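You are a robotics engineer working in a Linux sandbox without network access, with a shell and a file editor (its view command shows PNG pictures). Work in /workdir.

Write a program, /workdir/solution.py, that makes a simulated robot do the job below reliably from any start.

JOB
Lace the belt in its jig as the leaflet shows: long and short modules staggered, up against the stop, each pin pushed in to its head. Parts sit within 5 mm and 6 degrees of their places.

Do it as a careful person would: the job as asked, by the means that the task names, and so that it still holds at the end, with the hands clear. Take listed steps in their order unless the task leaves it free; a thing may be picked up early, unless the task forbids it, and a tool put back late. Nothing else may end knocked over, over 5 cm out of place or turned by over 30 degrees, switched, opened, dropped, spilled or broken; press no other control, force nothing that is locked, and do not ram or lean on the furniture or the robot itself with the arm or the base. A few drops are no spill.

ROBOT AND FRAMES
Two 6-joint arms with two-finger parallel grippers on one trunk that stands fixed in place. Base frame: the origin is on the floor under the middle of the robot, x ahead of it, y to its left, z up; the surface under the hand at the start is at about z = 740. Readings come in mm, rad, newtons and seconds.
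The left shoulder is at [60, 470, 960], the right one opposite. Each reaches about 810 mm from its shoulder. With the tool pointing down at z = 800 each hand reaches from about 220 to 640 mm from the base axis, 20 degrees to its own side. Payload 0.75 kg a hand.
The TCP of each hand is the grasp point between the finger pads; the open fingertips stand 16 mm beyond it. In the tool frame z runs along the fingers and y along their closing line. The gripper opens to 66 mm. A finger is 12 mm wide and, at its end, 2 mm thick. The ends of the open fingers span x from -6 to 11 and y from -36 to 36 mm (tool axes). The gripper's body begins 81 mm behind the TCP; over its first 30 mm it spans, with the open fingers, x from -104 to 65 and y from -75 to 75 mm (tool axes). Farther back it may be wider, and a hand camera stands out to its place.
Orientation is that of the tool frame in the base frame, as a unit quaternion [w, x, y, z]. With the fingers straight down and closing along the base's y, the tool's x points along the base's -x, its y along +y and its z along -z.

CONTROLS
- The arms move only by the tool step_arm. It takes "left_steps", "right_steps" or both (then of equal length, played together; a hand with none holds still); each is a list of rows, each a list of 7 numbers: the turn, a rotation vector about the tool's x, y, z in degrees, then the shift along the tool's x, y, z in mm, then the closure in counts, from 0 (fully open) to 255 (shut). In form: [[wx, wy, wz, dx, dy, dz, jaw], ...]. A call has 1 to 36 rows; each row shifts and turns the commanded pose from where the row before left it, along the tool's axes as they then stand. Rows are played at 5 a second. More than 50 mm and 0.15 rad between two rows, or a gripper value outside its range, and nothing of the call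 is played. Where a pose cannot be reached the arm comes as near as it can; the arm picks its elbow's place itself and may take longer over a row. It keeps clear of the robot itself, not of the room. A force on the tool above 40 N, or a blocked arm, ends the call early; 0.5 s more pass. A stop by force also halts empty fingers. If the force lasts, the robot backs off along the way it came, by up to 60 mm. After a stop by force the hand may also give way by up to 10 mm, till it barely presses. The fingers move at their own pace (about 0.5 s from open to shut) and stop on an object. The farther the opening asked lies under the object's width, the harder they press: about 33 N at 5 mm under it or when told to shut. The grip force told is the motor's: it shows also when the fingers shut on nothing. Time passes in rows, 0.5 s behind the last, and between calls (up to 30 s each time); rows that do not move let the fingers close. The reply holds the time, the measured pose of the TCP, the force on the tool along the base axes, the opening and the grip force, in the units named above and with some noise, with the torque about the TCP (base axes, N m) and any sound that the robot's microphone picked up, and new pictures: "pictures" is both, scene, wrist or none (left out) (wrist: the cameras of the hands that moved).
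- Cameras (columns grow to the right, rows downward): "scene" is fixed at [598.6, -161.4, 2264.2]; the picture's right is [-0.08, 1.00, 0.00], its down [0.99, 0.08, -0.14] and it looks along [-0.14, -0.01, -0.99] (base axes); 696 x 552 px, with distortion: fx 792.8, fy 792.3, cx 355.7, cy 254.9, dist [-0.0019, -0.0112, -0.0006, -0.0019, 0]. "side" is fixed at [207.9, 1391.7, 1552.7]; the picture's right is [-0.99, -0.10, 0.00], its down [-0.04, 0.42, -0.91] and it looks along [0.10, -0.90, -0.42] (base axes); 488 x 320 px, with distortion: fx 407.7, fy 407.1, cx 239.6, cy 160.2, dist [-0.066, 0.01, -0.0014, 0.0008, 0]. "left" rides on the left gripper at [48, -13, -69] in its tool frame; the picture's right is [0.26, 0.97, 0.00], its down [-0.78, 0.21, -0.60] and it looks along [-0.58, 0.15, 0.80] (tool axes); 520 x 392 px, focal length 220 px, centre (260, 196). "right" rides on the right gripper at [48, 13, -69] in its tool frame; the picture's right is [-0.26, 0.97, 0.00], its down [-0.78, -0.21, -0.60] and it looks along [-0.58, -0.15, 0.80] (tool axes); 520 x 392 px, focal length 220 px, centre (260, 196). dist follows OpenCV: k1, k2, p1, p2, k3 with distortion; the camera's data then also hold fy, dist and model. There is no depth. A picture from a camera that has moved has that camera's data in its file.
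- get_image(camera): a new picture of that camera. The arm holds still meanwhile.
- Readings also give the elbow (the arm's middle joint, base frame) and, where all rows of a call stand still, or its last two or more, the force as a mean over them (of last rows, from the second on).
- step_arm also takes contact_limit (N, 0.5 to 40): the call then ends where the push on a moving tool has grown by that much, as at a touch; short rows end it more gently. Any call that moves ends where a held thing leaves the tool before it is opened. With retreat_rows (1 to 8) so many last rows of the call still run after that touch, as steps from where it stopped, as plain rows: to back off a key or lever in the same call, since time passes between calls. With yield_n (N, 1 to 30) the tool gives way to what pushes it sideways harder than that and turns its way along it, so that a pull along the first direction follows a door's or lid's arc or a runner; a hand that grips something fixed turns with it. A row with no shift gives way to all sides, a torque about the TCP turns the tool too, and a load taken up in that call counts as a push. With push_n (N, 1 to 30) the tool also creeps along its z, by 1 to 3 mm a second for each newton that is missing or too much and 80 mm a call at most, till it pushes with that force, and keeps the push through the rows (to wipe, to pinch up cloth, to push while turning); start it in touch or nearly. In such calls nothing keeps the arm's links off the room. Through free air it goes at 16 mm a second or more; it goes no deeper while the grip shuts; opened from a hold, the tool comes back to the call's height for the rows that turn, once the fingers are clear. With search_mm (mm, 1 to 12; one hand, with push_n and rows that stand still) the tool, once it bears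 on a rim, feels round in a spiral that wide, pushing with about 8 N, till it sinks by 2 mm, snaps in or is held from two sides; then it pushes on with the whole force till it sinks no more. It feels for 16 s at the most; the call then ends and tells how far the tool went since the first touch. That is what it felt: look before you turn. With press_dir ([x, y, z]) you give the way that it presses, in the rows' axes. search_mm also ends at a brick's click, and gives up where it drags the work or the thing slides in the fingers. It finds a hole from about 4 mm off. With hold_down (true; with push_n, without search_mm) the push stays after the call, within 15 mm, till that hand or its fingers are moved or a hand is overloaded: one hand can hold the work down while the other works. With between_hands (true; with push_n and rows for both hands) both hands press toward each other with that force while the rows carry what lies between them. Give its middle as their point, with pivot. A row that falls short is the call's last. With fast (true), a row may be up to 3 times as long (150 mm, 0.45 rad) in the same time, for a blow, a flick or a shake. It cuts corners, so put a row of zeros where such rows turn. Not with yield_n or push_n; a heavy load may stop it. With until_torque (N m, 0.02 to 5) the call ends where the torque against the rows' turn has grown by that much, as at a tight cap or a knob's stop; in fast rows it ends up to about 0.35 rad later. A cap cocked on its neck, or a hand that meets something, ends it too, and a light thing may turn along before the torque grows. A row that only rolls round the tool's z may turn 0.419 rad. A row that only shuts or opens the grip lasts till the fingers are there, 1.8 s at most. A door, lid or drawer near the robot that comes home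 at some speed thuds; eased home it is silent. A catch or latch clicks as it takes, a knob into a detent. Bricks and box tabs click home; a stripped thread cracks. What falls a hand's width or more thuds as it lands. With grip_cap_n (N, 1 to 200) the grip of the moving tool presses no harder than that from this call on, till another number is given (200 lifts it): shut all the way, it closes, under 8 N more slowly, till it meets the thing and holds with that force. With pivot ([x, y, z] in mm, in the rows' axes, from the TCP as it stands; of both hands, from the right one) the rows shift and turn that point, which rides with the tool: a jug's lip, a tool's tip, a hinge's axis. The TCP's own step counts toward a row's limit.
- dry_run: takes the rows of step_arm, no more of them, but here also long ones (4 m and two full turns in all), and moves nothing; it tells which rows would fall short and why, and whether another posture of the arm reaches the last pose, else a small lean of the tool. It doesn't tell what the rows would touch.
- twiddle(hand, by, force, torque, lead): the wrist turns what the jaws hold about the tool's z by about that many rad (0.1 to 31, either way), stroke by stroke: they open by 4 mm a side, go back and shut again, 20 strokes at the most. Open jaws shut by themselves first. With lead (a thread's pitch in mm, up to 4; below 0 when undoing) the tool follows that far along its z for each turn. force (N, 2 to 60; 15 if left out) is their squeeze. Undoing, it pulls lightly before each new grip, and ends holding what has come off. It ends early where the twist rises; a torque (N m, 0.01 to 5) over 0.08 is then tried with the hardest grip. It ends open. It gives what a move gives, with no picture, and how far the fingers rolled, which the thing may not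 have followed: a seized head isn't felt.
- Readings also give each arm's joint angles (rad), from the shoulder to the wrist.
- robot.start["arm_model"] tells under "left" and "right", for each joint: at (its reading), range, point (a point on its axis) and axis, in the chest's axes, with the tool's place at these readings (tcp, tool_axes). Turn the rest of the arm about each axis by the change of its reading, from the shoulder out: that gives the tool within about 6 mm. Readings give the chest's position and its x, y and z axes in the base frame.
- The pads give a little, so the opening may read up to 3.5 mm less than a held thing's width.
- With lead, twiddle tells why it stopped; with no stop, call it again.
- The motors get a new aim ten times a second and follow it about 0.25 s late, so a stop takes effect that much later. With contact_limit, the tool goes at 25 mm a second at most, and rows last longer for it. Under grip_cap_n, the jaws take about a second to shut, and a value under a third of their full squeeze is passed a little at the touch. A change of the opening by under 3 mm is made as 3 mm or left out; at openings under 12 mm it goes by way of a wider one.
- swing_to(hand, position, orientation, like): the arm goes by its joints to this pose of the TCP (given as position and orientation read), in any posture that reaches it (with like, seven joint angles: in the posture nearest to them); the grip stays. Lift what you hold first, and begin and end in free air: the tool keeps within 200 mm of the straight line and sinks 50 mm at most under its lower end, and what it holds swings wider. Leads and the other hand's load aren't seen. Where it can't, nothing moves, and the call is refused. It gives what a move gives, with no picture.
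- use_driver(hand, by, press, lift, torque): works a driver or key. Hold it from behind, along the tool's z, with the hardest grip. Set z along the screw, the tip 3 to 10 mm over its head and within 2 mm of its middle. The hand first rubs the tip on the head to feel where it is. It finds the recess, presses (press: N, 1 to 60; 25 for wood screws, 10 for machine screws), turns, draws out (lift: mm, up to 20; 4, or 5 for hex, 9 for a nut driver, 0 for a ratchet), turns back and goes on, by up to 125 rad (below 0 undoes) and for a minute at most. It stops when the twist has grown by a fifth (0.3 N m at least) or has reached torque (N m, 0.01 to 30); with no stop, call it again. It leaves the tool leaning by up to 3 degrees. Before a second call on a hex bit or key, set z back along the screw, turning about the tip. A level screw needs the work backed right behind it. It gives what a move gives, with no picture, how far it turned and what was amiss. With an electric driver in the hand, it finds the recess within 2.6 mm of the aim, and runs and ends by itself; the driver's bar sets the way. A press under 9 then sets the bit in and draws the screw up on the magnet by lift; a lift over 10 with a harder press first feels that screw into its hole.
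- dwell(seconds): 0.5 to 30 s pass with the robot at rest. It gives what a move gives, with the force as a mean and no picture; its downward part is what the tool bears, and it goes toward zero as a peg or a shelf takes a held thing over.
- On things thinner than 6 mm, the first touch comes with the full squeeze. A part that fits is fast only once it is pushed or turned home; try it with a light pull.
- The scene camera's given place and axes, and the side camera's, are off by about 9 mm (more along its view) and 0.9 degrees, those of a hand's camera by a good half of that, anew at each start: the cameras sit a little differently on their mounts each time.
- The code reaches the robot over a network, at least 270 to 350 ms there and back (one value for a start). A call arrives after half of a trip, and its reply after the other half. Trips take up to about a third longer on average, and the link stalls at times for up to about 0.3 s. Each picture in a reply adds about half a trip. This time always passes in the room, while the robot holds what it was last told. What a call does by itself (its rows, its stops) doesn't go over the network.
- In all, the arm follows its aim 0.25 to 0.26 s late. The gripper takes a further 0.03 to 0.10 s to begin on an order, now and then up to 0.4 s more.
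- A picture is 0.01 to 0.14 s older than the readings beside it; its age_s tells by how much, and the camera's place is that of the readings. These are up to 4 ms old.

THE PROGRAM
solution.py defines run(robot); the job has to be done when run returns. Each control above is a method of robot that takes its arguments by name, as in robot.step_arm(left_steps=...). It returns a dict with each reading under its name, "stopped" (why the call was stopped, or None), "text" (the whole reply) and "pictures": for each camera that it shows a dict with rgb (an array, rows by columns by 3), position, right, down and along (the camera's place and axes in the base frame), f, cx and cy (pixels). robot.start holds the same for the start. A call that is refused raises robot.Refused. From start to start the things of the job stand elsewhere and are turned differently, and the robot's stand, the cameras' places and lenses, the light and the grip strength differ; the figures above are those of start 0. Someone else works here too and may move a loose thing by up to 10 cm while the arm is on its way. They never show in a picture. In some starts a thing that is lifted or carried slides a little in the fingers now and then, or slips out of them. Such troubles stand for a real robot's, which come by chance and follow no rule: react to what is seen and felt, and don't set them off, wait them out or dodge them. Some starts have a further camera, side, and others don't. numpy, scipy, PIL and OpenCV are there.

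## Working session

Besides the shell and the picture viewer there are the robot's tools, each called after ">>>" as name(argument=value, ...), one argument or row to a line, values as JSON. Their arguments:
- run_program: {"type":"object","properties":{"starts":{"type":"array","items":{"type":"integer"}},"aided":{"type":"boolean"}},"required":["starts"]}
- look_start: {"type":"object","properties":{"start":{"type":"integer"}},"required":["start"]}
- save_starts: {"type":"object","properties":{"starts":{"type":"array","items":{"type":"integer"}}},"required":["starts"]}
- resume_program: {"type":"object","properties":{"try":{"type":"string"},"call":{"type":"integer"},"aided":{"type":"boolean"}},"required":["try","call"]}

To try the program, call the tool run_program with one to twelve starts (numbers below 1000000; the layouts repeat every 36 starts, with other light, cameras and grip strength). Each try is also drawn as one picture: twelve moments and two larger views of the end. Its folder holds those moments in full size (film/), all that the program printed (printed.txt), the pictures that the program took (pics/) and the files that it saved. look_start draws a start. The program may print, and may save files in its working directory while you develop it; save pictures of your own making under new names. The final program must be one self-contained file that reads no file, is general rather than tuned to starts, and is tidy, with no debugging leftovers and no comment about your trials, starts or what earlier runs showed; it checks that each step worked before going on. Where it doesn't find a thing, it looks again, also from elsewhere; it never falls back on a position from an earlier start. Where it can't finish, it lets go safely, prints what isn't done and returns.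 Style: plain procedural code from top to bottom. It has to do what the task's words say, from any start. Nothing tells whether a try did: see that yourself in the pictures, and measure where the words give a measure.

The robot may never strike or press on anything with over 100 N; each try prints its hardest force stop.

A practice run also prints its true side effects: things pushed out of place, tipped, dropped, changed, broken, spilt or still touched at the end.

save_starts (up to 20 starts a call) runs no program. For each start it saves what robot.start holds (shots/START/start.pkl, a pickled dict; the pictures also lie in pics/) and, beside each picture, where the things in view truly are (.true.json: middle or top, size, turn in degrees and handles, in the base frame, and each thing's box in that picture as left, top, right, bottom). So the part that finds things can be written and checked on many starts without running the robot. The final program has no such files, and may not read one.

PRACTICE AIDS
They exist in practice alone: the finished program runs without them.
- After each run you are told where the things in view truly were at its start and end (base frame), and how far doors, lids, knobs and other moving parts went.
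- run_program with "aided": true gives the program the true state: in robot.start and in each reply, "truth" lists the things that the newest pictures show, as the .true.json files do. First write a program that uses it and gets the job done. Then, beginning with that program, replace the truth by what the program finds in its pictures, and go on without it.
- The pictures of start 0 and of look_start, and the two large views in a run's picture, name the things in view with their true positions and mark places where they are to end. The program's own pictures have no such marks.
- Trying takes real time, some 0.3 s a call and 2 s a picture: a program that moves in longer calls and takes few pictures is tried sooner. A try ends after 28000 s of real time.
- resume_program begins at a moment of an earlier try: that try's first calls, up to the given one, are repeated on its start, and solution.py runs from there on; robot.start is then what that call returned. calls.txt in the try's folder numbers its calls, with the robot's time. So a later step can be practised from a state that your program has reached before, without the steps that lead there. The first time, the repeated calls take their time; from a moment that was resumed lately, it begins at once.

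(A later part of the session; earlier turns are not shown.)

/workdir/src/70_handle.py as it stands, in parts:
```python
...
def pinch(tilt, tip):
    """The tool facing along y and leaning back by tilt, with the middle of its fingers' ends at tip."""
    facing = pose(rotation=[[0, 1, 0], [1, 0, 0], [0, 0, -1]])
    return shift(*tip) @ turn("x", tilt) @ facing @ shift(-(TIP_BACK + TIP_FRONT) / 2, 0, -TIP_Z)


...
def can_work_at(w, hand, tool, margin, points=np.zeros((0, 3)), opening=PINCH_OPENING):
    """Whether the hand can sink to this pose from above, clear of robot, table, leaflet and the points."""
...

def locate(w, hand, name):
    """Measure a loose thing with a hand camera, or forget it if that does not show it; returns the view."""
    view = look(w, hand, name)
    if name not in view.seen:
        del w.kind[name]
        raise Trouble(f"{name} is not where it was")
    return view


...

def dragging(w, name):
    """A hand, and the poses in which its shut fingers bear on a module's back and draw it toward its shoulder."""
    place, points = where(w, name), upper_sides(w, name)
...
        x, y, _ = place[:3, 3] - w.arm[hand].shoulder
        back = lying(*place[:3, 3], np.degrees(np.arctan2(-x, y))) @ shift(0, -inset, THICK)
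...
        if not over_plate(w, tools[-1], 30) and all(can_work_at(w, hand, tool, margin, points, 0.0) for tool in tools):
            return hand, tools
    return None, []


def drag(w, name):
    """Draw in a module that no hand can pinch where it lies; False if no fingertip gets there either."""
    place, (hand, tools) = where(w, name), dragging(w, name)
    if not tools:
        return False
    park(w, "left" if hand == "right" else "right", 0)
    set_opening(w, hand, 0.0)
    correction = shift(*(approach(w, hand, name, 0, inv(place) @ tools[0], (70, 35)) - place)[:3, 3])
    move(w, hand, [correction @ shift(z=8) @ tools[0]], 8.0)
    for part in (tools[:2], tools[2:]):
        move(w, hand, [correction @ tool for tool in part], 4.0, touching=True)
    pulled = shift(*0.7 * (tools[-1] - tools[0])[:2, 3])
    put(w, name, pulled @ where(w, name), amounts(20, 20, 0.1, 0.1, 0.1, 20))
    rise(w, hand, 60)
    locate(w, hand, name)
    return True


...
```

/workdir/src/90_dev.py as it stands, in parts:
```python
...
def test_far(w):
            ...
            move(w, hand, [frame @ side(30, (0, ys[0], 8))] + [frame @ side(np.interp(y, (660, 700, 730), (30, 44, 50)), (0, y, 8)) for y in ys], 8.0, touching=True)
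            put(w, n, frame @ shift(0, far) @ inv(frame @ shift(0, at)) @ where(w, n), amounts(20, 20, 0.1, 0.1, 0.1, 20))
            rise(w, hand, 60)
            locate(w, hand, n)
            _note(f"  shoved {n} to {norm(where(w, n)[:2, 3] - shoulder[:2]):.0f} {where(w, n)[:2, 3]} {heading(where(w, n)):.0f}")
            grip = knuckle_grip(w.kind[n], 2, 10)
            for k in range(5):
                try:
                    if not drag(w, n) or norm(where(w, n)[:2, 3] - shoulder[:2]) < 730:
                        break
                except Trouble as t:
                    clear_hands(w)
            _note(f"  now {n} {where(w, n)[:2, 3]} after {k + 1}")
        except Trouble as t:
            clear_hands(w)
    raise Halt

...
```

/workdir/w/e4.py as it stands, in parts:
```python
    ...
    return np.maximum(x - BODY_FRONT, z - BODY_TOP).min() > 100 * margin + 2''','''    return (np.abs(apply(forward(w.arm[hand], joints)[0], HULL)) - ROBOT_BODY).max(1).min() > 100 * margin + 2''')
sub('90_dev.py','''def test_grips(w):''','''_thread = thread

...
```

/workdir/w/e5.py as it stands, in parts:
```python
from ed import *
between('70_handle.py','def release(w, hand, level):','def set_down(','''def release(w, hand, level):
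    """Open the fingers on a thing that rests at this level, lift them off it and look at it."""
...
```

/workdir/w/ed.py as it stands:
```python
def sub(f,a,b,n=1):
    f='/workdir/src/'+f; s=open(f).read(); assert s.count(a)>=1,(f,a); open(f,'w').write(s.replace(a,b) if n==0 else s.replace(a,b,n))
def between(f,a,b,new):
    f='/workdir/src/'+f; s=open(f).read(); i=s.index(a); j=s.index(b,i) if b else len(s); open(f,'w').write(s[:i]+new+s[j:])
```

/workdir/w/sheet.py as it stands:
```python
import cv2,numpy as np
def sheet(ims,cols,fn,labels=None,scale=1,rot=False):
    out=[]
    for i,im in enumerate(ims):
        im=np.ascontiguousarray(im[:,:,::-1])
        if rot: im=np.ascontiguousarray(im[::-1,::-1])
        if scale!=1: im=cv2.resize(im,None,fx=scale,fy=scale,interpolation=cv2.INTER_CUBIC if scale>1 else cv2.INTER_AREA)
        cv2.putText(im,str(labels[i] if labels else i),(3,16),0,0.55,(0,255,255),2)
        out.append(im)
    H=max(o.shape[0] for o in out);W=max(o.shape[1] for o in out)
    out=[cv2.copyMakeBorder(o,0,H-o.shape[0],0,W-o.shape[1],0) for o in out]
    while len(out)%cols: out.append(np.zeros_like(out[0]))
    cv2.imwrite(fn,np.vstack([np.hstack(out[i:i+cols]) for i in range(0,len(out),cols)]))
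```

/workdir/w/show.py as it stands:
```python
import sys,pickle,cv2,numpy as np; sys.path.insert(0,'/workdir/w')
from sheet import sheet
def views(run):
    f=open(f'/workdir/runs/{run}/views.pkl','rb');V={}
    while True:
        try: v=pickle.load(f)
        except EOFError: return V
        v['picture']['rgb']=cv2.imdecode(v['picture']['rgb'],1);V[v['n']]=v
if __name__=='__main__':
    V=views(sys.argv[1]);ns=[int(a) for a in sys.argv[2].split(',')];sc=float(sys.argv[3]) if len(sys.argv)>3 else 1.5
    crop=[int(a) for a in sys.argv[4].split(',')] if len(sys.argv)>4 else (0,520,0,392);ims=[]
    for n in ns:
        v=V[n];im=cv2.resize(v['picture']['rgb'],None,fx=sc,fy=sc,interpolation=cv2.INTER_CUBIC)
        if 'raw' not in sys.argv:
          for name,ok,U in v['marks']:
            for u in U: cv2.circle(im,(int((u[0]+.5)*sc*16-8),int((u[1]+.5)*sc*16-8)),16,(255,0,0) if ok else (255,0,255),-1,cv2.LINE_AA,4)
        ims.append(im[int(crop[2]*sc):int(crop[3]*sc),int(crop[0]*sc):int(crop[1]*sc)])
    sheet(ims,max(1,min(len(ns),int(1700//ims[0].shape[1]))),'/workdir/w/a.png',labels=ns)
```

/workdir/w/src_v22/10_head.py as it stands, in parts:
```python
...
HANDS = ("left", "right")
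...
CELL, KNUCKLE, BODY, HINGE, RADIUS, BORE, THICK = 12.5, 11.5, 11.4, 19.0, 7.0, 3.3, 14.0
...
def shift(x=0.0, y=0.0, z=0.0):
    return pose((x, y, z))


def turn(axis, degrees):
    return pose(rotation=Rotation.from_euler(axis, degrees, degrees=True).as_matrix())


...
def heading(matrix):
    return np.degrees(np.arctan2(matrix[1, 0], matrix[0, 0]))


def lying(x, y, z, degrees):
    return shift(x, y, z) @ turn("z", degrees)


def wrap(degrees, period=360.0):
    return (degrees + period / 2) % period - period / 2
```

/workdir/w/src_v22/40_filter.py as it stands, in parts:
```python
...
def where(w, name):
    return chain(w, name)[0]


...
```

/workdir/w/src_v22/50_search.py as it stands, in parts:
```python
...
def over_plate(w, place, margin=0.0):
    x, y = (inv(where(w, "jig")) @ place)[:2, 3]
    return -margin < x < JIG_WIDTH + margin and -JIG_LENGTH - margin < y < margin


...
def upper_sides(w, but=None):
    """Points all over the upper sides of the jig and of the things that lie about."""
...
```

>>> run_program(
  starts=[19,17,0,14],
  aided=true,
)

```text
start 19: the program ran to its end; ended at 517 s after 186 calls; force stops 0; side effects: none; picture: runs/061_start19/film.png
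truly, at the start (base frame, mm): long belt module middle [279.0, 216.0, 747.0], turned -104.0 degrees; short belt module middle [241.0, 94.0, 747.0], turned -86.0 degrees; long belt module middle [249.0, -11.0, 747.0], turned -96.0 degrees; short belt module middle [362.0, 228.0, 747.0], turned -93.0 degrees; hinge pin middle [369.0, -532.0, 759.0], turned -123.0 degrees; long belt module middle [370.0, 122.0, 747.0], turned 95.0 degrees; short belt module middle [413.0, -21.0, 747.0], turned -78.0 degrees; hinge pin middle [401.0, -552.0, 759.0], turned -123.0 degrees; long belt module middle [464.0, 194.0, 747.0], turned -116.0 degrees; short belt module middle [666.0, 129.0, 747.0], turned -59.0 degrees; hinge pin middle [433.0, -573.0, 759.0], turned -123.0 degrees; long belt module middle [512.0, 5.0, 747.0], turned -94.0 degrees; short belt module middle [605.0, 47.0, 747.0], turned 107.0 degrees; hinge pin middle [465.0, -594.0, 759.0], turned -123.0 degrees
truly, at the end (base frame, mm): long belt module middle [279.0, 216.0, 747.0], turned -104.0 degrees; short belt module middle [241.0, 94.0, 747.0], turned -86.0 degrees; long belt module middle [249.0, -11.0, 747.0], turned -96.0 degrees; short belt module middle [362.0, 228.0, 747.0], turned -93.0 degrees; hinge pin middle [369.0, -532.0, 759.0], turned -123.0 degrees; long belt module middle [370.0, 122.0, 747.0], turned 95.0 degrees; short belt module middle [413.0, -21.0, 747.0], turned -78.0 degrees; hinge pin middle [401.0, -552.0, 759.0], turned -123.0 degrees; long belt module middle [464.0, 194.0, 747.0], turned -116.0 degrees; short belt module middle [727.0, 97.0, 747.0], turned -29.0 degrees; hinge pin middle [433.0, -573.0, 759.0], turned -123.0 degrees; long belt module middle [512.0, 5.0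, 747.0], turned -94.0 degrees; short belt module middle [663.0, 4.0, 747.0], turned 142.0 degrees; hinge pin middle [465.0, -594.0, 759.0], turned -123.0 degrees; pin rest middle [418.0, -560.0, 750.0], turned -123.0 degrees; belt leaflet middle [737.0, -260.0, 873.0], turned -79.0 degrees
NOTES
  c53 shoved short 5 to 752 [ 718.6  108.5] -29
  c65 drag short 5 True [ 718.6  108.5] -29: [ 718.   107.6  740. ] -29 by 1
  c77 drag short 5 True [ 718.   107.6] -29: [ 717.7  107.4  740. ] -29 by 0
  c89 drag short 5 True [ 717.7  107.4] -29: [ 717.9  107.4  740. ] -29 by 0
  c101 drag short 5 True [ 717.9  107.4] -29: [ 717.9  107.8  740. ] -28 by 0
  c113 drag short 5 True [ 717.9  107.8] -28: [ 718.9  107.2  740. ] -28 by 1
  c113 now short 5 [ 718.9  107.2] after 5
  c121 shoved short 4 to 749 [ 655.5   15.4] -38
  c134 drag short 4 True [ 655.5   15.4] -38: [ 656.1   16.2  740. ] -38 by 1
  c147 drag short 4 True [ 656.1   16.2] -38: [ 654.4   15.   740. ] -38 by 2
  c160 drag short 4 True [ 654.4   15. ] -38: [ 656.4   16.5  740. ] -37 by 3
  c173 drag short 4 True [ 656.4   16.5] -37: [ 655.2   14.5  740. ] -37 by 2
  14
OUTS {}
END calls 186 pics 37 real 293s cpu 64s laid 0 laced 0 zero [ 41.4  12.3 -15.7 -58.4  13.7 -61.4] [ -0.7  -9.7  23.3 -44.3  48.3 -14.6]

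start 17: the program ran to its end; ended at 362 s after 127 calls; force stops 0; side effects: none; picture: runs/061_start17/film.png
truly, at the start (base frame, mm): long belt module middle [346.0, 143.0, 747.0], turned -112.0 degrees; short belt module middle [288.0, 44.0, 747.0], turned 82.0 degrees; long belt module middle [256.0, -89.0, 747.0], turned -105.0 degrees; short belt module middle [507.0, 238.0, 747.0], turned 168.0 degrees; hinge pin middle [409.0, -669.0, 759.0], turned -68.0 degrees; long belt module middle [384.0, 2.0, 747.0], turned -91.0 degrees; short belt module middle [375.0, -113.0, 747.0], turned -79.0 degrees; hinge pin middle [445.0, -654.0, 759.0], turned -68.0 degrees; long belt module middle [505.0, 110.0, 747.0], turned -86.0 degrees; short belt module middle [457.0, 15.0, 747.0], turned -86.0 degrees; hinge pin middle [480.0, -639.0, 759.0], turned -68.0 degrees; long belt module middle [479.0, -87.0, 747.0], turned 88.0 degrees; short belt module middle [607.0, -109.0, 747.0], turned 19.0 degrees; hinge pin middle [515.0, -625.0, 759.0], turned -68.0 degrees
truly, at the end (base frame, mm): long belt module middle [346.0, 143.0, 747.0], turned -112.0 degrees; short belt module middle [288.0, 44.0, 747.0], turned 82.0 degrees; long belt module middle [256.0, -89.0, 747.0], turned -105.0 degrees; short belt module middle [507.0, 238.0, 747.0], turned 168.0 degrees; hinge pin middle [409.0, -669.0, 759.0], turned -68.0 degrees; long belt module middle [384.0, 2.0, 747.0], turned -91.0 degrees; short belt module middle [375.0, -113.0, 747.0], turned -79.0 degrees; hinge pin middle [445.0, -654.0, 759.0], turned -68.0 degrees; long belt module middle [505.0, 110.0, 747.0], turned -86.0 degrees; short belt module middle [556.0,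 -47.0, 747.0], turned 11.0 degrees; hinge pin middle [480.0, -639.0, 759.0], turned -68.0 degrees; long belt module middle [479.0, -103.0, 747.0], turned 79.0 degrees; short belt module middle [687.0, -57.0, 747.0], turned 33.0 degrees; hinge pin middle [515.0, -625.0, 759.0], turned -68.0 degrees; pin rest middle [460.0, -644.0, 750.0], turned -68.0 degrees; belt leaflet middle [766.0, -366.0, 873.0], turned -87.0 degrees
NOTES
  c53 shoved short 1 to 750 [694.  -68.5] -148
  c65 drag short 1 True [694.  -68.5] -148: [694.8 -69.8 740. ] -148 by 2
  c77 drag short 1 True [694.8 -69.8] -148: [694.  -69.3 740. ] -148 by 1
  c89 drag short 1 True [694.  -69.3] -148: [694.3 -69.6 740. ] -148 by 0
  c101 drag short 1 True [694.3 -69.6] -148: [694.4 -69.7 739.9] -148 by 0
  c113 drag short 1 True [694.4 -69.7] -148: [694.7 -69.5 739.9] -148 by 0
  c113 now short 1 [694.7 -69.5] after 5
  c124 MISHAP short 5 is not where it was
  8
OUTS {}
END calls 127 pics 22 real 234s cpu 47s laid 0 laced 0 zero [ 18.7  -2.    6.  -68.3 -11.4 -57.2] [ 12.2  11.2 -14.  -27.7   0.4 -55.9]

start 0: the program ran to its end; ended at 383 s after 128 calls; force stops 0; side effects: none; picture: runs/061_start0/film.png
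truly, at the start (base frame, mm): long belt module middle [292.0, 177.0, 747.0], turned -100.0 degrees; short belt module middle [278.0, 17.0, 747.0], turned -76.0 degrees; long belt module middle [254.0, -96.0, 747.0], turned 103.0 degrees; short belt module middle [416.0, 138.0, 747.0], turned -148.0 degrees; hinge pin middle [299.0, -652.0, 759.0], turned -97.0 degrees; long belt module middle [377.0, 36.0, 747.0], turned -85.0 degrees; short belt module middle [342.0, -60.0, 747.0], turned -89.0 degrees; hinge pin middle [336.0, -656.0, 759.0], turned -97.0 degrees; long belt module middle [536.0, 189.0, 747.0], turned -103.0 degrees; short belt module middle [501.0, 40.0, 747.0], turned -103.0 degrees; hinge pin middle [374.0, -660.0, 759.0], turned -97.0 degrees; long belt module middle [470.0, -79.0, 747.0], turned -170.0 degrees; short belt module middle [588.0, -22.0, 747.0], turned -98.0 degrees; hinge pin middle [412.0, -665.0, 759.0], turned -97.0 degrees
truly, at the end (base frame, mm): long belt module middle [292.0, 177.0, 747.0], turned -100.0 degrees; short belt module middle [278.0, 17.0, 747.0], turned -76.0 degrees; long belt module middle [254.0, -96.0, 747.0], turned 103.0 degrees; short belt module middle [399.0, 127.0, 747.0], turned -172.0 degrees; hinge pin middle [299.0, -652.0, 759.0], turned -97.0 degrees; long belt module middle [377.0, 36.0, 747.0], turned -85.0 degrees; short belt module middle [342.0, -60.0, 747.0], turned -89.0 degrees; hinge pin middle [336.0, -656.0, 759.0], turned -97.0 degrees; long belt module middle [536.0, 189.0, 747.0], turned -103.0 degrees; short belt module middle [615.0, -102.0, 747.0], turned -135.0 degrees; hinge pin middle [374.0, -660.0, 759.0], turned -97.0 degrees; long belt module middle [476.0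, -73.0, 747.0], turned -170.0 degrees; short belt module middle [444.0, 97.0, 747.0], turned -112.0 degrees; hinge pin middle [412.0, -665.0, 759.0], turned -97.0 degrees; pin rest middle [355.0, -655.0, 750.0], turned -97.0 degrees; belt leaflet middle [733.0, -330.0, 873.0], turned -102.0 degrees
NOTES
  c53 shoved short 5 to 749 [ 631.7   14.1] -98
  c67 drag short 5 True [ 631.7   14.1] -98: [ 587.5   45.5  740. ] -98 by 54
  c78 drag short 5 True [ 587.5   45.5] -98: [ 544.9   78.9  740. ] -99 by 54
  c89 drag short 5 True [ 544.9   78.9] -99: [ 506.4  110.7  740. ] -99 by 50
  c100 drag short 5 True [ 506.4  110.7] -99: [ 466.8  142.6  740.1] -100 by 51
  c114 drag short 5 True [ 466.8  142.6] -100: [ 440.6   98.3  740. ] -112 by 51
  c114 now short 5 [ 440.6   98.3] after 5
  c125 MISHAP short 2 is not where it was
  8
OUTS {}
END calls 128 pics 22 real 235s cpu 47s laid 0 laced 0 zero [-8.2  3.9 -9.6 32.5 27.2 60.6] [ -0.2  -2.1   6.5 -16.7  19.  -28. ]

start 14: the program ran to its end; ended at 251 s after 86 calls; force stops 0; side effects: none; picture: runs/061_start14/film.png
truly, at the start (base frame, mm): long belt module middle [347.0, 152.0, 747.0], turned -80.0 degrees; short belt module middle [327.0, 24.0, 747.0], turned 158.0 degrees; long belt module middle [322.0, -134.0, 747.0], turned -102.0 degrees; short belt module middle [511.0, 136.0, 747.0], turned -102.0 degrees; hinge pin middle [343.0, -571.0, 759.0], turned -114.0 degrees; long belt module middle [431.0, 14.0, 747.0], turned -76.0 degrees; short belt module middle [436.0, -118.0, 747.0], turned 76.0 degrees; hinge pin middle [378.0, -586.0, 759.0], turned -114.0 degrees; long belt module middle [648.0, 61.0, 747.0], turned 29.0 degrees; short belt module middle [540.0,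 56.0, 747.0], turned -96.0 degrees; hinge pin middle [413.0, -601.0, 759.0], turned -114.0 degrees; long belt module middle [522.0, -88.0, 747.0], turned -94.0 degrees; short belt module middle [614.0, -92.0, 747.0], turned -32.0 degrees; hinge pin middle [448.0, -617.0, 759.0], turned -114.0 degrees
truly, at the end (base frame, mm): long belt module middle [347.0, 152.0, 747.0], turned -80.0 degrees; short belt module middle [327.0, 24.0, 747.0], turned 158.0 degrees; long belt module middle [322.0, -134.0, 747.0], turned -102.0 degrees; short belt module middle [511.0, 136.0, 747.0], turned -102.0 degrees; hinge pin middle [343.0, -571.0, 759.0], turned -114.0 degrees; long belt module middle [431.0, 14.0, 747.0], turned -76.0 degrees; short belt module middle [436.0, -118.0, 747.0], turned 76.0 degrees; hinge pin middle [378.0, -586.0, 759.0], turned -114.0 degrees; long belt module middle [642.0, 117.0, 747.0], turned 37.0 degrees; short belt module middle [540.0, 56.0, 747.0], turned -96.0 degrees; hinge pin middle [413.0, -601.0, 759.0], turned -114.0 degrees; long belt module middle [522.0, -88.0, 747.0], turned -94.0 degrees; short belt module middle [635.0, -81.0, 747.0], turned -49.0 degrees; hinge pin middle [448.0, -617.0, 759.0], turned -114.0 degrees; belt leaflet middle [820.0, -345.0, 873.0], turned -92.0 degrees
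NOTES
  c53 shoved long 5 to 716 [ 660.2   79.2] -144
  c64 drag long 5 True [ 660.2   79.2] -144: [ 627.3  100.5  740. ] -145 by 39
  c64 now long 5 [ 627.3  100.5] after 1
  c74 shoved short 5 to 740 [672.3 -53.7] -48
  c86 drag short 5 True [672.3 -53.7] -48: [632. -82. 740.] -49 by 49
  c86 now short 5 [632. -82.] after 1
  6
OUTS {}
END calls 86 pics 13 real 178s cpu 41s laid 0 laced 0 zero [ 15.8   4.3  -5.4 -41.   21.8  49.1] [ 37.    2.3  -0.4 -25.   18.8 -24.5]
```

```bash
cd /workdir && grep -A22 "shoved" runs/061_start17/log.txt | cut -c1-150 | head -24; echo; grep -A12 "shoved short 5" runs/061_start14/log.txt | cut -c1-150;  echo; grep -A12 "shoved short 5" runs/061_start19/log.txt | cut -c1-150; python w/show.py 061_start17 6,7,8 1.6 130,400,20,250
```

```text
  shoved short 1 to 750 [694.  -68.5] -148
  approach right short 1 tip [  6.    1.8  14. ] tilt 52 close -180
    drive c55 way [  -0.7   67.6 -117.9  -14.7   -9.3   21.1] miss [-0.2  0.3 -1.7 -3.   3.1  4.5] F [0.3, -0.4, -0.1]
  look 6 c57 r locate/approach short 1 at [694.  -68.8 740. ] -147.6 slope 0.0 o=0.0 | s1=99
    drive c58 way [ -1.   65.   -8.7  12.9 -62.  -16.7] miss [-0.7 -2.3  1.6  2.4  3.4 -4. ] F [-0.5, -0.2, 0.1]
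  look 7 c59 r locate/approach short 1 at [694.  -69.1 740. ] -147.6 slope 0.0 o=0.0 | s1=87
    drive c60 way [  1.2  61.4 -25.8  -3.5 -38.5   9.8] miss [-0.7 -4.1  5.7 -6.4  0.8  5.3] F [1.2, -0.4, -0.4]
    drive c61 way [-0.   1.2 12.3 -0.4  3.9  0.4] miss [-0.2 -3.  -9.4 -8.6 -8.2  6.7] F [3.2, 2.5, 2.6]
    drive c63 way [ -0.  -35.   39.9  -1.7  60.5   1.5] miss [ 0.6  2.6 -0.7  6.2  3.5  0.9] F [-0.3, 0.2, -0.7]
    drive c64 way [  -0.  -113.3   10.5   -2.5  102.8    2.9] miss [-0.1  3.7 -1.9 -9.2  7.9 15.8] F [-1.8, -1.1, -0.7]
  spot short 1 True [ 694.8  -69.8  740.    -0.     0.  -147.8]
  look 8 c65 r locate/drag short 1 at [694.8 -69.8 740. ] -147.8 slope 0.0 o=0.0 | s1=96
  drag short 1 True [694.  -68.5] -148: [694.8 -69.8 740. ] -148 by 2
  approach right short 1 tip [  6.    1.8  14. ] tilt 52 close -180
    drive c67 way [  -2.   148.1 -175.2    5.1 -247.6  -20.8] miss [  2.2   7.5 -14.1 -12.7  11.7  10.9] F [0.1, -0.2, -0.2]
  look 9 c69 r locate/approach short 1 at [694.4 -69.3 740. ] -148.0 slope 0.0 o=0.0 | s1=99
    drive c70 way [  0.4  59.4   1.  -13.  -66.3  11.4] miss [  0.2   3.2  -2.6  17.2   9.4 -16.9] F [1.0, 1.0, 0.0]
  look 10 c71 r locate/approach short 1 at [694.4 -69.6 740. ] -148.0 slope 0.0 o=0.0 | s1=86
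    drive c72 way [ -2.2  56.6 -21.2   3.7 -43.7  -4.8] miss [  1.1   1.2  -6.4 -11.   12.2   7.3] F [-2.0, -1.1, -0.6]
    drive c73 way [-0.   1.2 12.3 -0.3  3.9  0.2] miss [  1.1  -7.7  -2.8 -10.9 -13.2   9.9] F [-0.5, 0.4, 4.2]
    drive c75 way [ -0.  -35.   39.9  -1.1  60.5   1.1] miss [ -0.4  -0.6   3.8  -4.9 -12.    4.1] F [2.8, 0.9, -0.7]
    drive c76 way [  -0.  -113.2   10.1   -0.1  103.1    0.1] miss [  0.1  -1.2   6.5 -10.2  -5.    9.7] F [2.5, 0.1, 0.0]
  spot short 1 True [ 694.   -69.3  740.    -0.    -0.  -147.9]

  shoved short 5 to 740 [672.3 -53.7] -48
  approach right short 5 tip [ 1.  -6.2 14. ] tilt 46 close 82
    drive c76 way [  -4.1   64.6 -168.1   -1.2  142.4  -12. ] miss [ 1.3 -2.9 -5.  -4.7  9.5  5.4] F [0.0, 0.8, 0.4]
  look 11 c78 r locate/approach short 5 at [672.3 -53.4 740. ] -48.1 slope 0.0 o=0.0 | s5=99
    drive c79 way [ -0.   65.5   1.9  -2.7 -66.7   2.4] miss [-0.   1.4 -1.4  9.8  2.5 -7.7] F [-0.5, 0.1, 0.7]
  look 12 c80 r locate/approach short 5 at [672.  -53.5 740. ] -48.1 slope 0.0 o=0.0 | s5=98
    drive c81 way [ -0.5  52.8 -14.4  -3.8 -41.2  -0.7] miss [-0.7 -2.8  1.2  5.1  4.1 -3.3] F [1.9, 0.9, -1.1]
    drive c82 way [-0.   2.3 10.8 -0.1  4.4  0.1] miss [ -0.2  -3.  -11.1  -4.4  -3.4   1.6] F [1.7, 1.7, 2.9]
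    drive c84 way [ -0.  -29.4  32.8  -0.7  62.1   0.6] miss [-0.3 -8.  -4.1 -7.6 -3.4  7.2] F [-1.6, -1.4, 3.3]
    drive c85 way [   0.  -102.6   -7.6    0.5  110.1   -0.6] miss [ -0.1   1.    3.2 -14.5  -6.5  10.6] F [0.8, 0.2, -1.3]
  spot short 5 True [632.  -82.  740.   -0.   -0.  -49.2]
  look 13 c86 r locate/drag short 5 at [632. -82. 740.] -49.2 slope 0.0 o=0.0 | l3=100 s5=98
  drag short 5 True [672.3 -53.7] -48: [632. -82. 740.] -49 by 49

  shoved short 5 to 752 [ 718.6  108.5] -29
  approach left short 5 tip [-6.  -1.9 14. ] tilt 52 close 0
    drive c55 way [  -4.9   69.9 -126.6  -10.     4.9   13.6] miss [  2.6  -1.1   1.3 -11.2   5.3  12. ] F [2.2, -1.9, 0.5]
  look 6 c57 l locate/approach short 5 at [ 718.9  108.3  740. ] -29.2 slope 0.0 o=0.0 | s5=90
    drive c58 way [ -3.   71.5 -23.    6.4 -54.5  -8. ] miss [-3.2 -1.1  3.3  9.5 -1.8 -7.1] F [2.9, -1.7, 0.0]
  spot short 5 True [719.2 108.4 740.    0.    0.  -29.2]
  look 7 c59 l locate/approach short 5 at [ 719.2  108.4  740. ] -29.2 slope -0.0 o=0.0 | s5=78
    drive c60 way [  2.4  60.8 -31.9  -8.9 -30.    3.7] miss [ 0.9  0.2 -1.2  8.5  4.3 -9. ] F [0.8, -1.6, -0.1]
    drive c61 way [ 0.   1.  12.8  0.3  3.7 -0.2] miss [  0.9 -16.1   0.2  -9.9   0.4  10.2] F [1.5, -0.4, 1.0]
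    drive c63 way [  0.  -35.4  40.8   1.3  60.   -1.2] miss [ 0.4 -1.8  9.8 -2.8 -3.9 -4.9] F [-1.5, 1.2, -0.4]
    drive c64 way [   0.  -113.3   10.9    1.5  102.5   -1.8] miss [ -0.1  -0.2  13.1  -3.9 -13.5   3.3] F [3.1, -1.4, -0.9]
  spot short 5 True [718.  107.6 740.    0.    0.  -29. ]
  look 8 c65 l locate/drag short 5 at [ 718.   107.6  740. ] -29.0 slope -0.0 o=0.0 | s5=86
```

View /workdir/w/a.png

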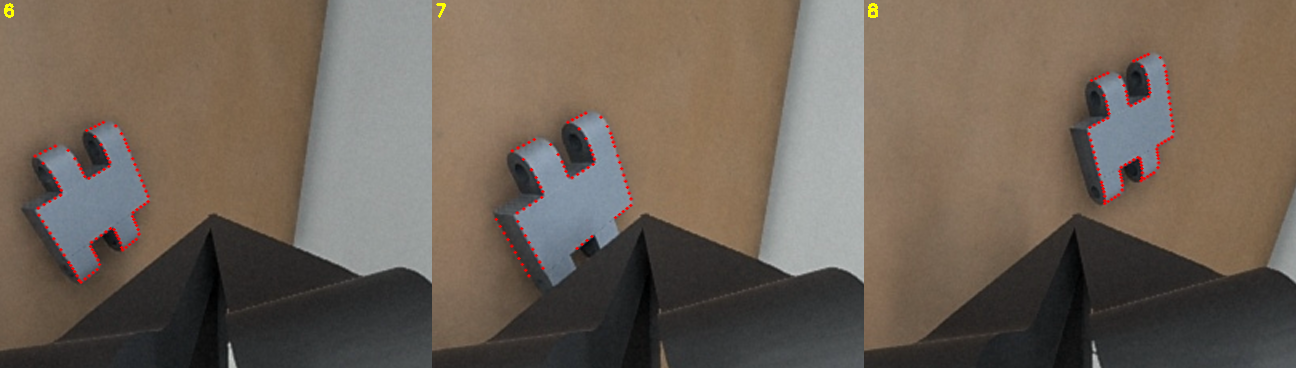

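```bash
cd /workdir/w && python - <<'E'
from ed import *
between('70_handle.py','def dragging(w, name):','def drag(w, name)','''def dragging(w, name):
    """A hand, and the poses in which its shut fingers draw a module over its knuckles toward the shoulder."""
    place, points = where(w, name), upper_sides(w, name)
    for inset, margin, tilt, roll, hand in product((0, 6, 11, 17), (0.02, 0.003), (30, 40, 46, 52), (90, -90), HANDS):
        x, y, _ = place[:3, 3] - w.arm[hand].shoulder
        outward = lying(*place[:3, 3], np.degrees(np.arctan2(-x, y)))
        end_on = abs(wrap(heading(inv(outward) @ place), 180)) > 65
        back = outward @ shift((HINGE - 1) * ((end_on + w.missed[name]) % 2), -inset, THICK)
        tools = [back @ shift(0, -far, -min(1.8 * far, 7)) @ turn("x", tilt - far / 4) @ turn("z", roll)
                 @ pinch(0, (0, 0, 0)) for far in (0, 4, 15, 30, 45, 60)]
        if not over_plate(w, tools[-1], 30) and all(can_work_at(w, hand, tool, margin, points, 0.0) for tool in tools):
            return hand, tools
    return None, []


''')
sub('70_handle.py','''    locate(w, hand, name)
    return True


def bring_near''','''    locate(w, hand, name)
    w.missed[name] += int(norm((where(w, name) - place)[:2, 3]) < 8)
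    return True


def bring_near''')
sub('90_dev.py','''norm(where(w, n)[:2, 3] - shoulder[:2]) < 730:''','''min(norm(where(w, n)[:2, 3] - w.arm[h].shoulder[:2]) for h in HANDS) < 730:''')
E
cd .. && ./build.sh 'DEV.shown=12; DEV.verbose=2; DEV.test=test_far; DEV.fars=(749,747)'; awk 'length>120' src/[1-8]*.py
```

```text
2100 solution.py
```

>>> run_program(
  starts=[19,17],
  aided=true,
)

```text
start 19: the program ran to its end; ended at 240 s after 85 calls; force stops 0; side effects: none; picture: runs/062_start19/film.png
truly, at the start (base frame, mm): long belt module middle [279.0, 216.0, 747.0], turned -104.0 degrees; short belt module middle [241.0, 94.0, 747.0], turned -86.0 degrees; long belt module middle [249.0, -11.0, 747.0], turned -96.0 degrees; short belt module middle [362.0, 228.0, 747.0], turned -93.0 degrees; hinge pin middle [369.0, -532.0, 759.0], turned -123.0 degrees; long belt module middle [370.0, 122.0, 747.0], turned 95.0 degrees; short belt module middle [413.0, -21.0, 747.0], turned -78.0 degrees; hinge pin middle [401.0, -552.0, 759.0], turned -123.0 degrees; long belt module middle [464.0, 194.0, 747.0], turned -116.0 degrees; short belt module middle [666.0, 129.0, 747.0], turned -59.0 degrees; hinge pin middle [433.0, -573.0, 759.0], turned -123.0 degrees; long belt module middle [512.0, 5.0, 747.0], turned -94.0 degrees; short belt module middle [605.0, 47.0, 747.0], turned 107.0 degrees; hinge pin middle [465.0, -594.0, 759.0], turned -123.0 degrees
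truly, at the end (base frame, mm): long belt module middle [279.0, 216.0, 747.0], turned -104.0 degrees; short belt module middle [241.0, 94.0, 747.0], turned -86.0 degrees; long belt module middle [249.0, -11.0, 747.0], turned -96.0 degrees; short belt module middle [362.0, 228.0, 747.0], turned -93.0 degrees; hinge pin middle [369.0, -532.0, 759.0], turned -123.0 degrees; long belt module middle [370.0, 122.0, 747.0], turned 95.0 degrees; short belt module middle [413.0, -21.0, 747.0], turned -78.0 degrees; hinge pin middle [401.0, -552.0, 759.0], turned -123.0 degrees; long belt module middle [464.0, 194.0, 747.0], turned -116.0 degrees; short belt module middle [678.0, 124.0, 747.0], turned -32.0 degrees; hinge pin middle [433.0, -573.0, 759.0], turned -123.0 degrees; long belt module middle [512.0, 5.0, 747.0], turned -94.0 degrees; short belt module middle [619.0, 37.0, 747.0], turned 140.0 degrees; hinge pin middle [465.0, -594.0, 759.0], turned -123.0 degrees; pin rest middle [418.0, -560.0, 750.0], turned -123.0 degrees; belt leaflet middle [737.0, -260.0, 873.0], turned -79.0 degrees
NOTES
  c53 shoved short 5 to 751 [ 716.6  106.7] -29
  c65 drag short 5 True [ 716.6  106.7] -29: [ 669.7  132.8  740. ] -31 by 54
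  c65 now short 5 [ 669.7  132.8] after 1
  c73 shoved short 4 to 747 [ 651.9   14.2] -38
  c85 drag short 4 True [ 651.9   14.2] -38: [ 612.1   44.2  740. ] -40 by 50
  c85 now short 4 [ 612.1   44.2] after 1
  6
OUTS {}
END calls 85 pics 13 real 131s cpu 39s laid 0 laced 0 zero [ 38.   12.7 -16.3 -58.1  13.7 -64. ] [ -0.8   1.    2.2 -39.8  60.  -20.7]

start 17: the program ran to its end; ended at 246 s after 79 calls; force stops 0; side effects: none; picture: runs/062_start17/film.png
truly, at the start (base frame, mm): long belt module middle [346.0, 143.0, 747.0], turned -112.0 degrees; short belt module middle [288.0, 44.0, 747.0], turned 82.0 degrees; long belt module middle [256.0, -89.0, 747.0], turned -105.0 degrees; short belt module middle [507.0, 238.0, 747.0], turned 168.0 degrees; hinge pin middle [409.0, -669.0, 759.0], turned -68.0 degrees; long belt module middle [384.0, 2.0, 747.0], turned -91.0 degrees; short belt module middle [375.0, -113.0, 747.0], turned -79.0 degrees; hinge pin middle [445.0, -654.0, 759.0], turned -68.0 degrees; long belt module middle [505.0, 110.0, 747.0], turned -86.0 degrees; short belt module middle [457.0, 15.0, 747.0], turned -86.0 degrees; hinge pin middle [480.0, -639.0, 759.0], turned -68.0 degrees; long belt module middle [479.0, -87.0, 747.0], turned 88.0 degrees; short belt module middle [607.0, -109.0, 747.0], turned 19.0 degrees; hinge pin middle [515.0, -625.0, 759.0], turned -68.0 degrees
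truly, at the end (base frame, mm): long belt module middle [346.0, 143.0, 747.0], turned -112.0 degrees; short belt module middle [288.0, 44.0, 747.0], turned 82.0 degrees; long belt module middle [256.0, -89.0, 747.0], turned -105.0 degrees; short belt module middle [507.0, 238.0, 747.0], turned 168.0 degrees; hinge pin middle [409.0, -669.0, 759.0], turned -68.0 degrees; long belt module middle [384.0, 2.0, 747.0], turned -91.0 degrees; short belt module middle [375.0, -113.0, 747.0], turned -79.0 degrees; hinge pin middle [445.0, -654.0, 759.0], turned -68.0 degrees; long belt module middle [505.0, 110.0, 747.0], turned -86.0 degrees; short belt module middle [563.0, -53.0, 747.0], turned 0.0 degrees; hinge pin middle [480.0, -639.0, 759.0], turned -68.0 degrees; long belt module middle [480.0, -98.0, 747.0], turned 83.0 degrees; short belt module middle [639.0, -86.0, 747.0], turned 31.0 degrees; hinge pin middle [515.0, -625.0, 759.0], turned -68.0 degrees; pin rest middle [460.0, -644.0, 750.0], turned -68.0 degrees; belt leaflet middle [766.0, -366.0, 873.0], turned -87.0 degrees
NOTES
  c53 shoved short 1 to 751 [693.7 -67.2] -147
  c65 drag short 1 True [693.7 -67.2] -147: [648.1 -97.2 740. ] -149 by 55
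  c65 now short 1 [648.1 -97.2] after 1
  c76 MISHAP short 5 is not where it was
  4
OUTS {}
END calls 79 pics 10 real 135s cpu 39s laid 0 laced 0 zero [  8.4   7.9 -10.9 -67.4  -5.7 -55.8] [ 10.9  31.6 -55.  -52.4  39.6 -17.6]
```

```bash
cd /workdir && ls && ls src w | head -100 && cat build.sh && wc -l src/*.py
```

```text
__pycache__
build.sh
pics
runs
shots
solution.py
src
start0
w
src:
10_head.py
20_find.py
30_edges.py
40_filter.py
50_search.py
60_move.py
70_handle.py
80_job.py
90_dev.py

w:
a.png
b.png
base.py
c5.pkl
c5b.pkl
e1.py
e2.py
e3.py
e4.py
e5.py
e6.py
ed.py
extra.py
extra2.py
extra3.py
extra4.py
final_v1.py
final_v2.py
jigs.pkl
jigs2.pkl
kin.py
lib.py
mv.py
o0.txt
o1.txt
p1.py
p10.py
p11.py
p12.py
p13.py
p14.py
p2.py
p3.py
p4.py
p5.py
p6.py
p7.py
p8.py
p9.py
q1.py
q2.py
q3.py
q4.py
q5.py
q6.py
q7.py
r1.py
r2.py
r3.py
r4.py
s.pkl
s016_127.pkl
sheet.py
sheet0.png
sheet1.png
sheet2.png
sheet3.png
show.py
src_v18
src_v19
src_v20
src_v21
src_v22
t1.py
t10.py
t11.py
t12.py
t13.py
t14.py
t15.py
t16.py
t17.py
t18.py
t19.py
t2.py
t20.py
t21.py
t22.py
t23.py
t24.py
t25.py
t26.py
t27.py
t28.py
t29.py
t3.py
t30.py
t31.py
#!/bin/bash
# usage: build.sh final | build.sh 'DEV.stop=...; ...'
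cd /workdir
if [ "$1" = final ]; then cat src/[1-8]*.py > solution.py; else cat src/[1-9]*.py | python -c "import sys; print(sys.stdin.read().replace('#OPTIONS', sys.argv[1]))" "$1" > solution.py; fi
python -m py_compile solution.py && wc -l solution.py
   121 src/10_head.py
   117 src/20_find.py
   181 src/30_edges.py
   272 src/40_filter.py
   197 src/50_search.py
   197 src/60_move.py
   255 src/70_handle.py
   465 src/80_job.py
   294 src/90_dev.py
  2099 total
```

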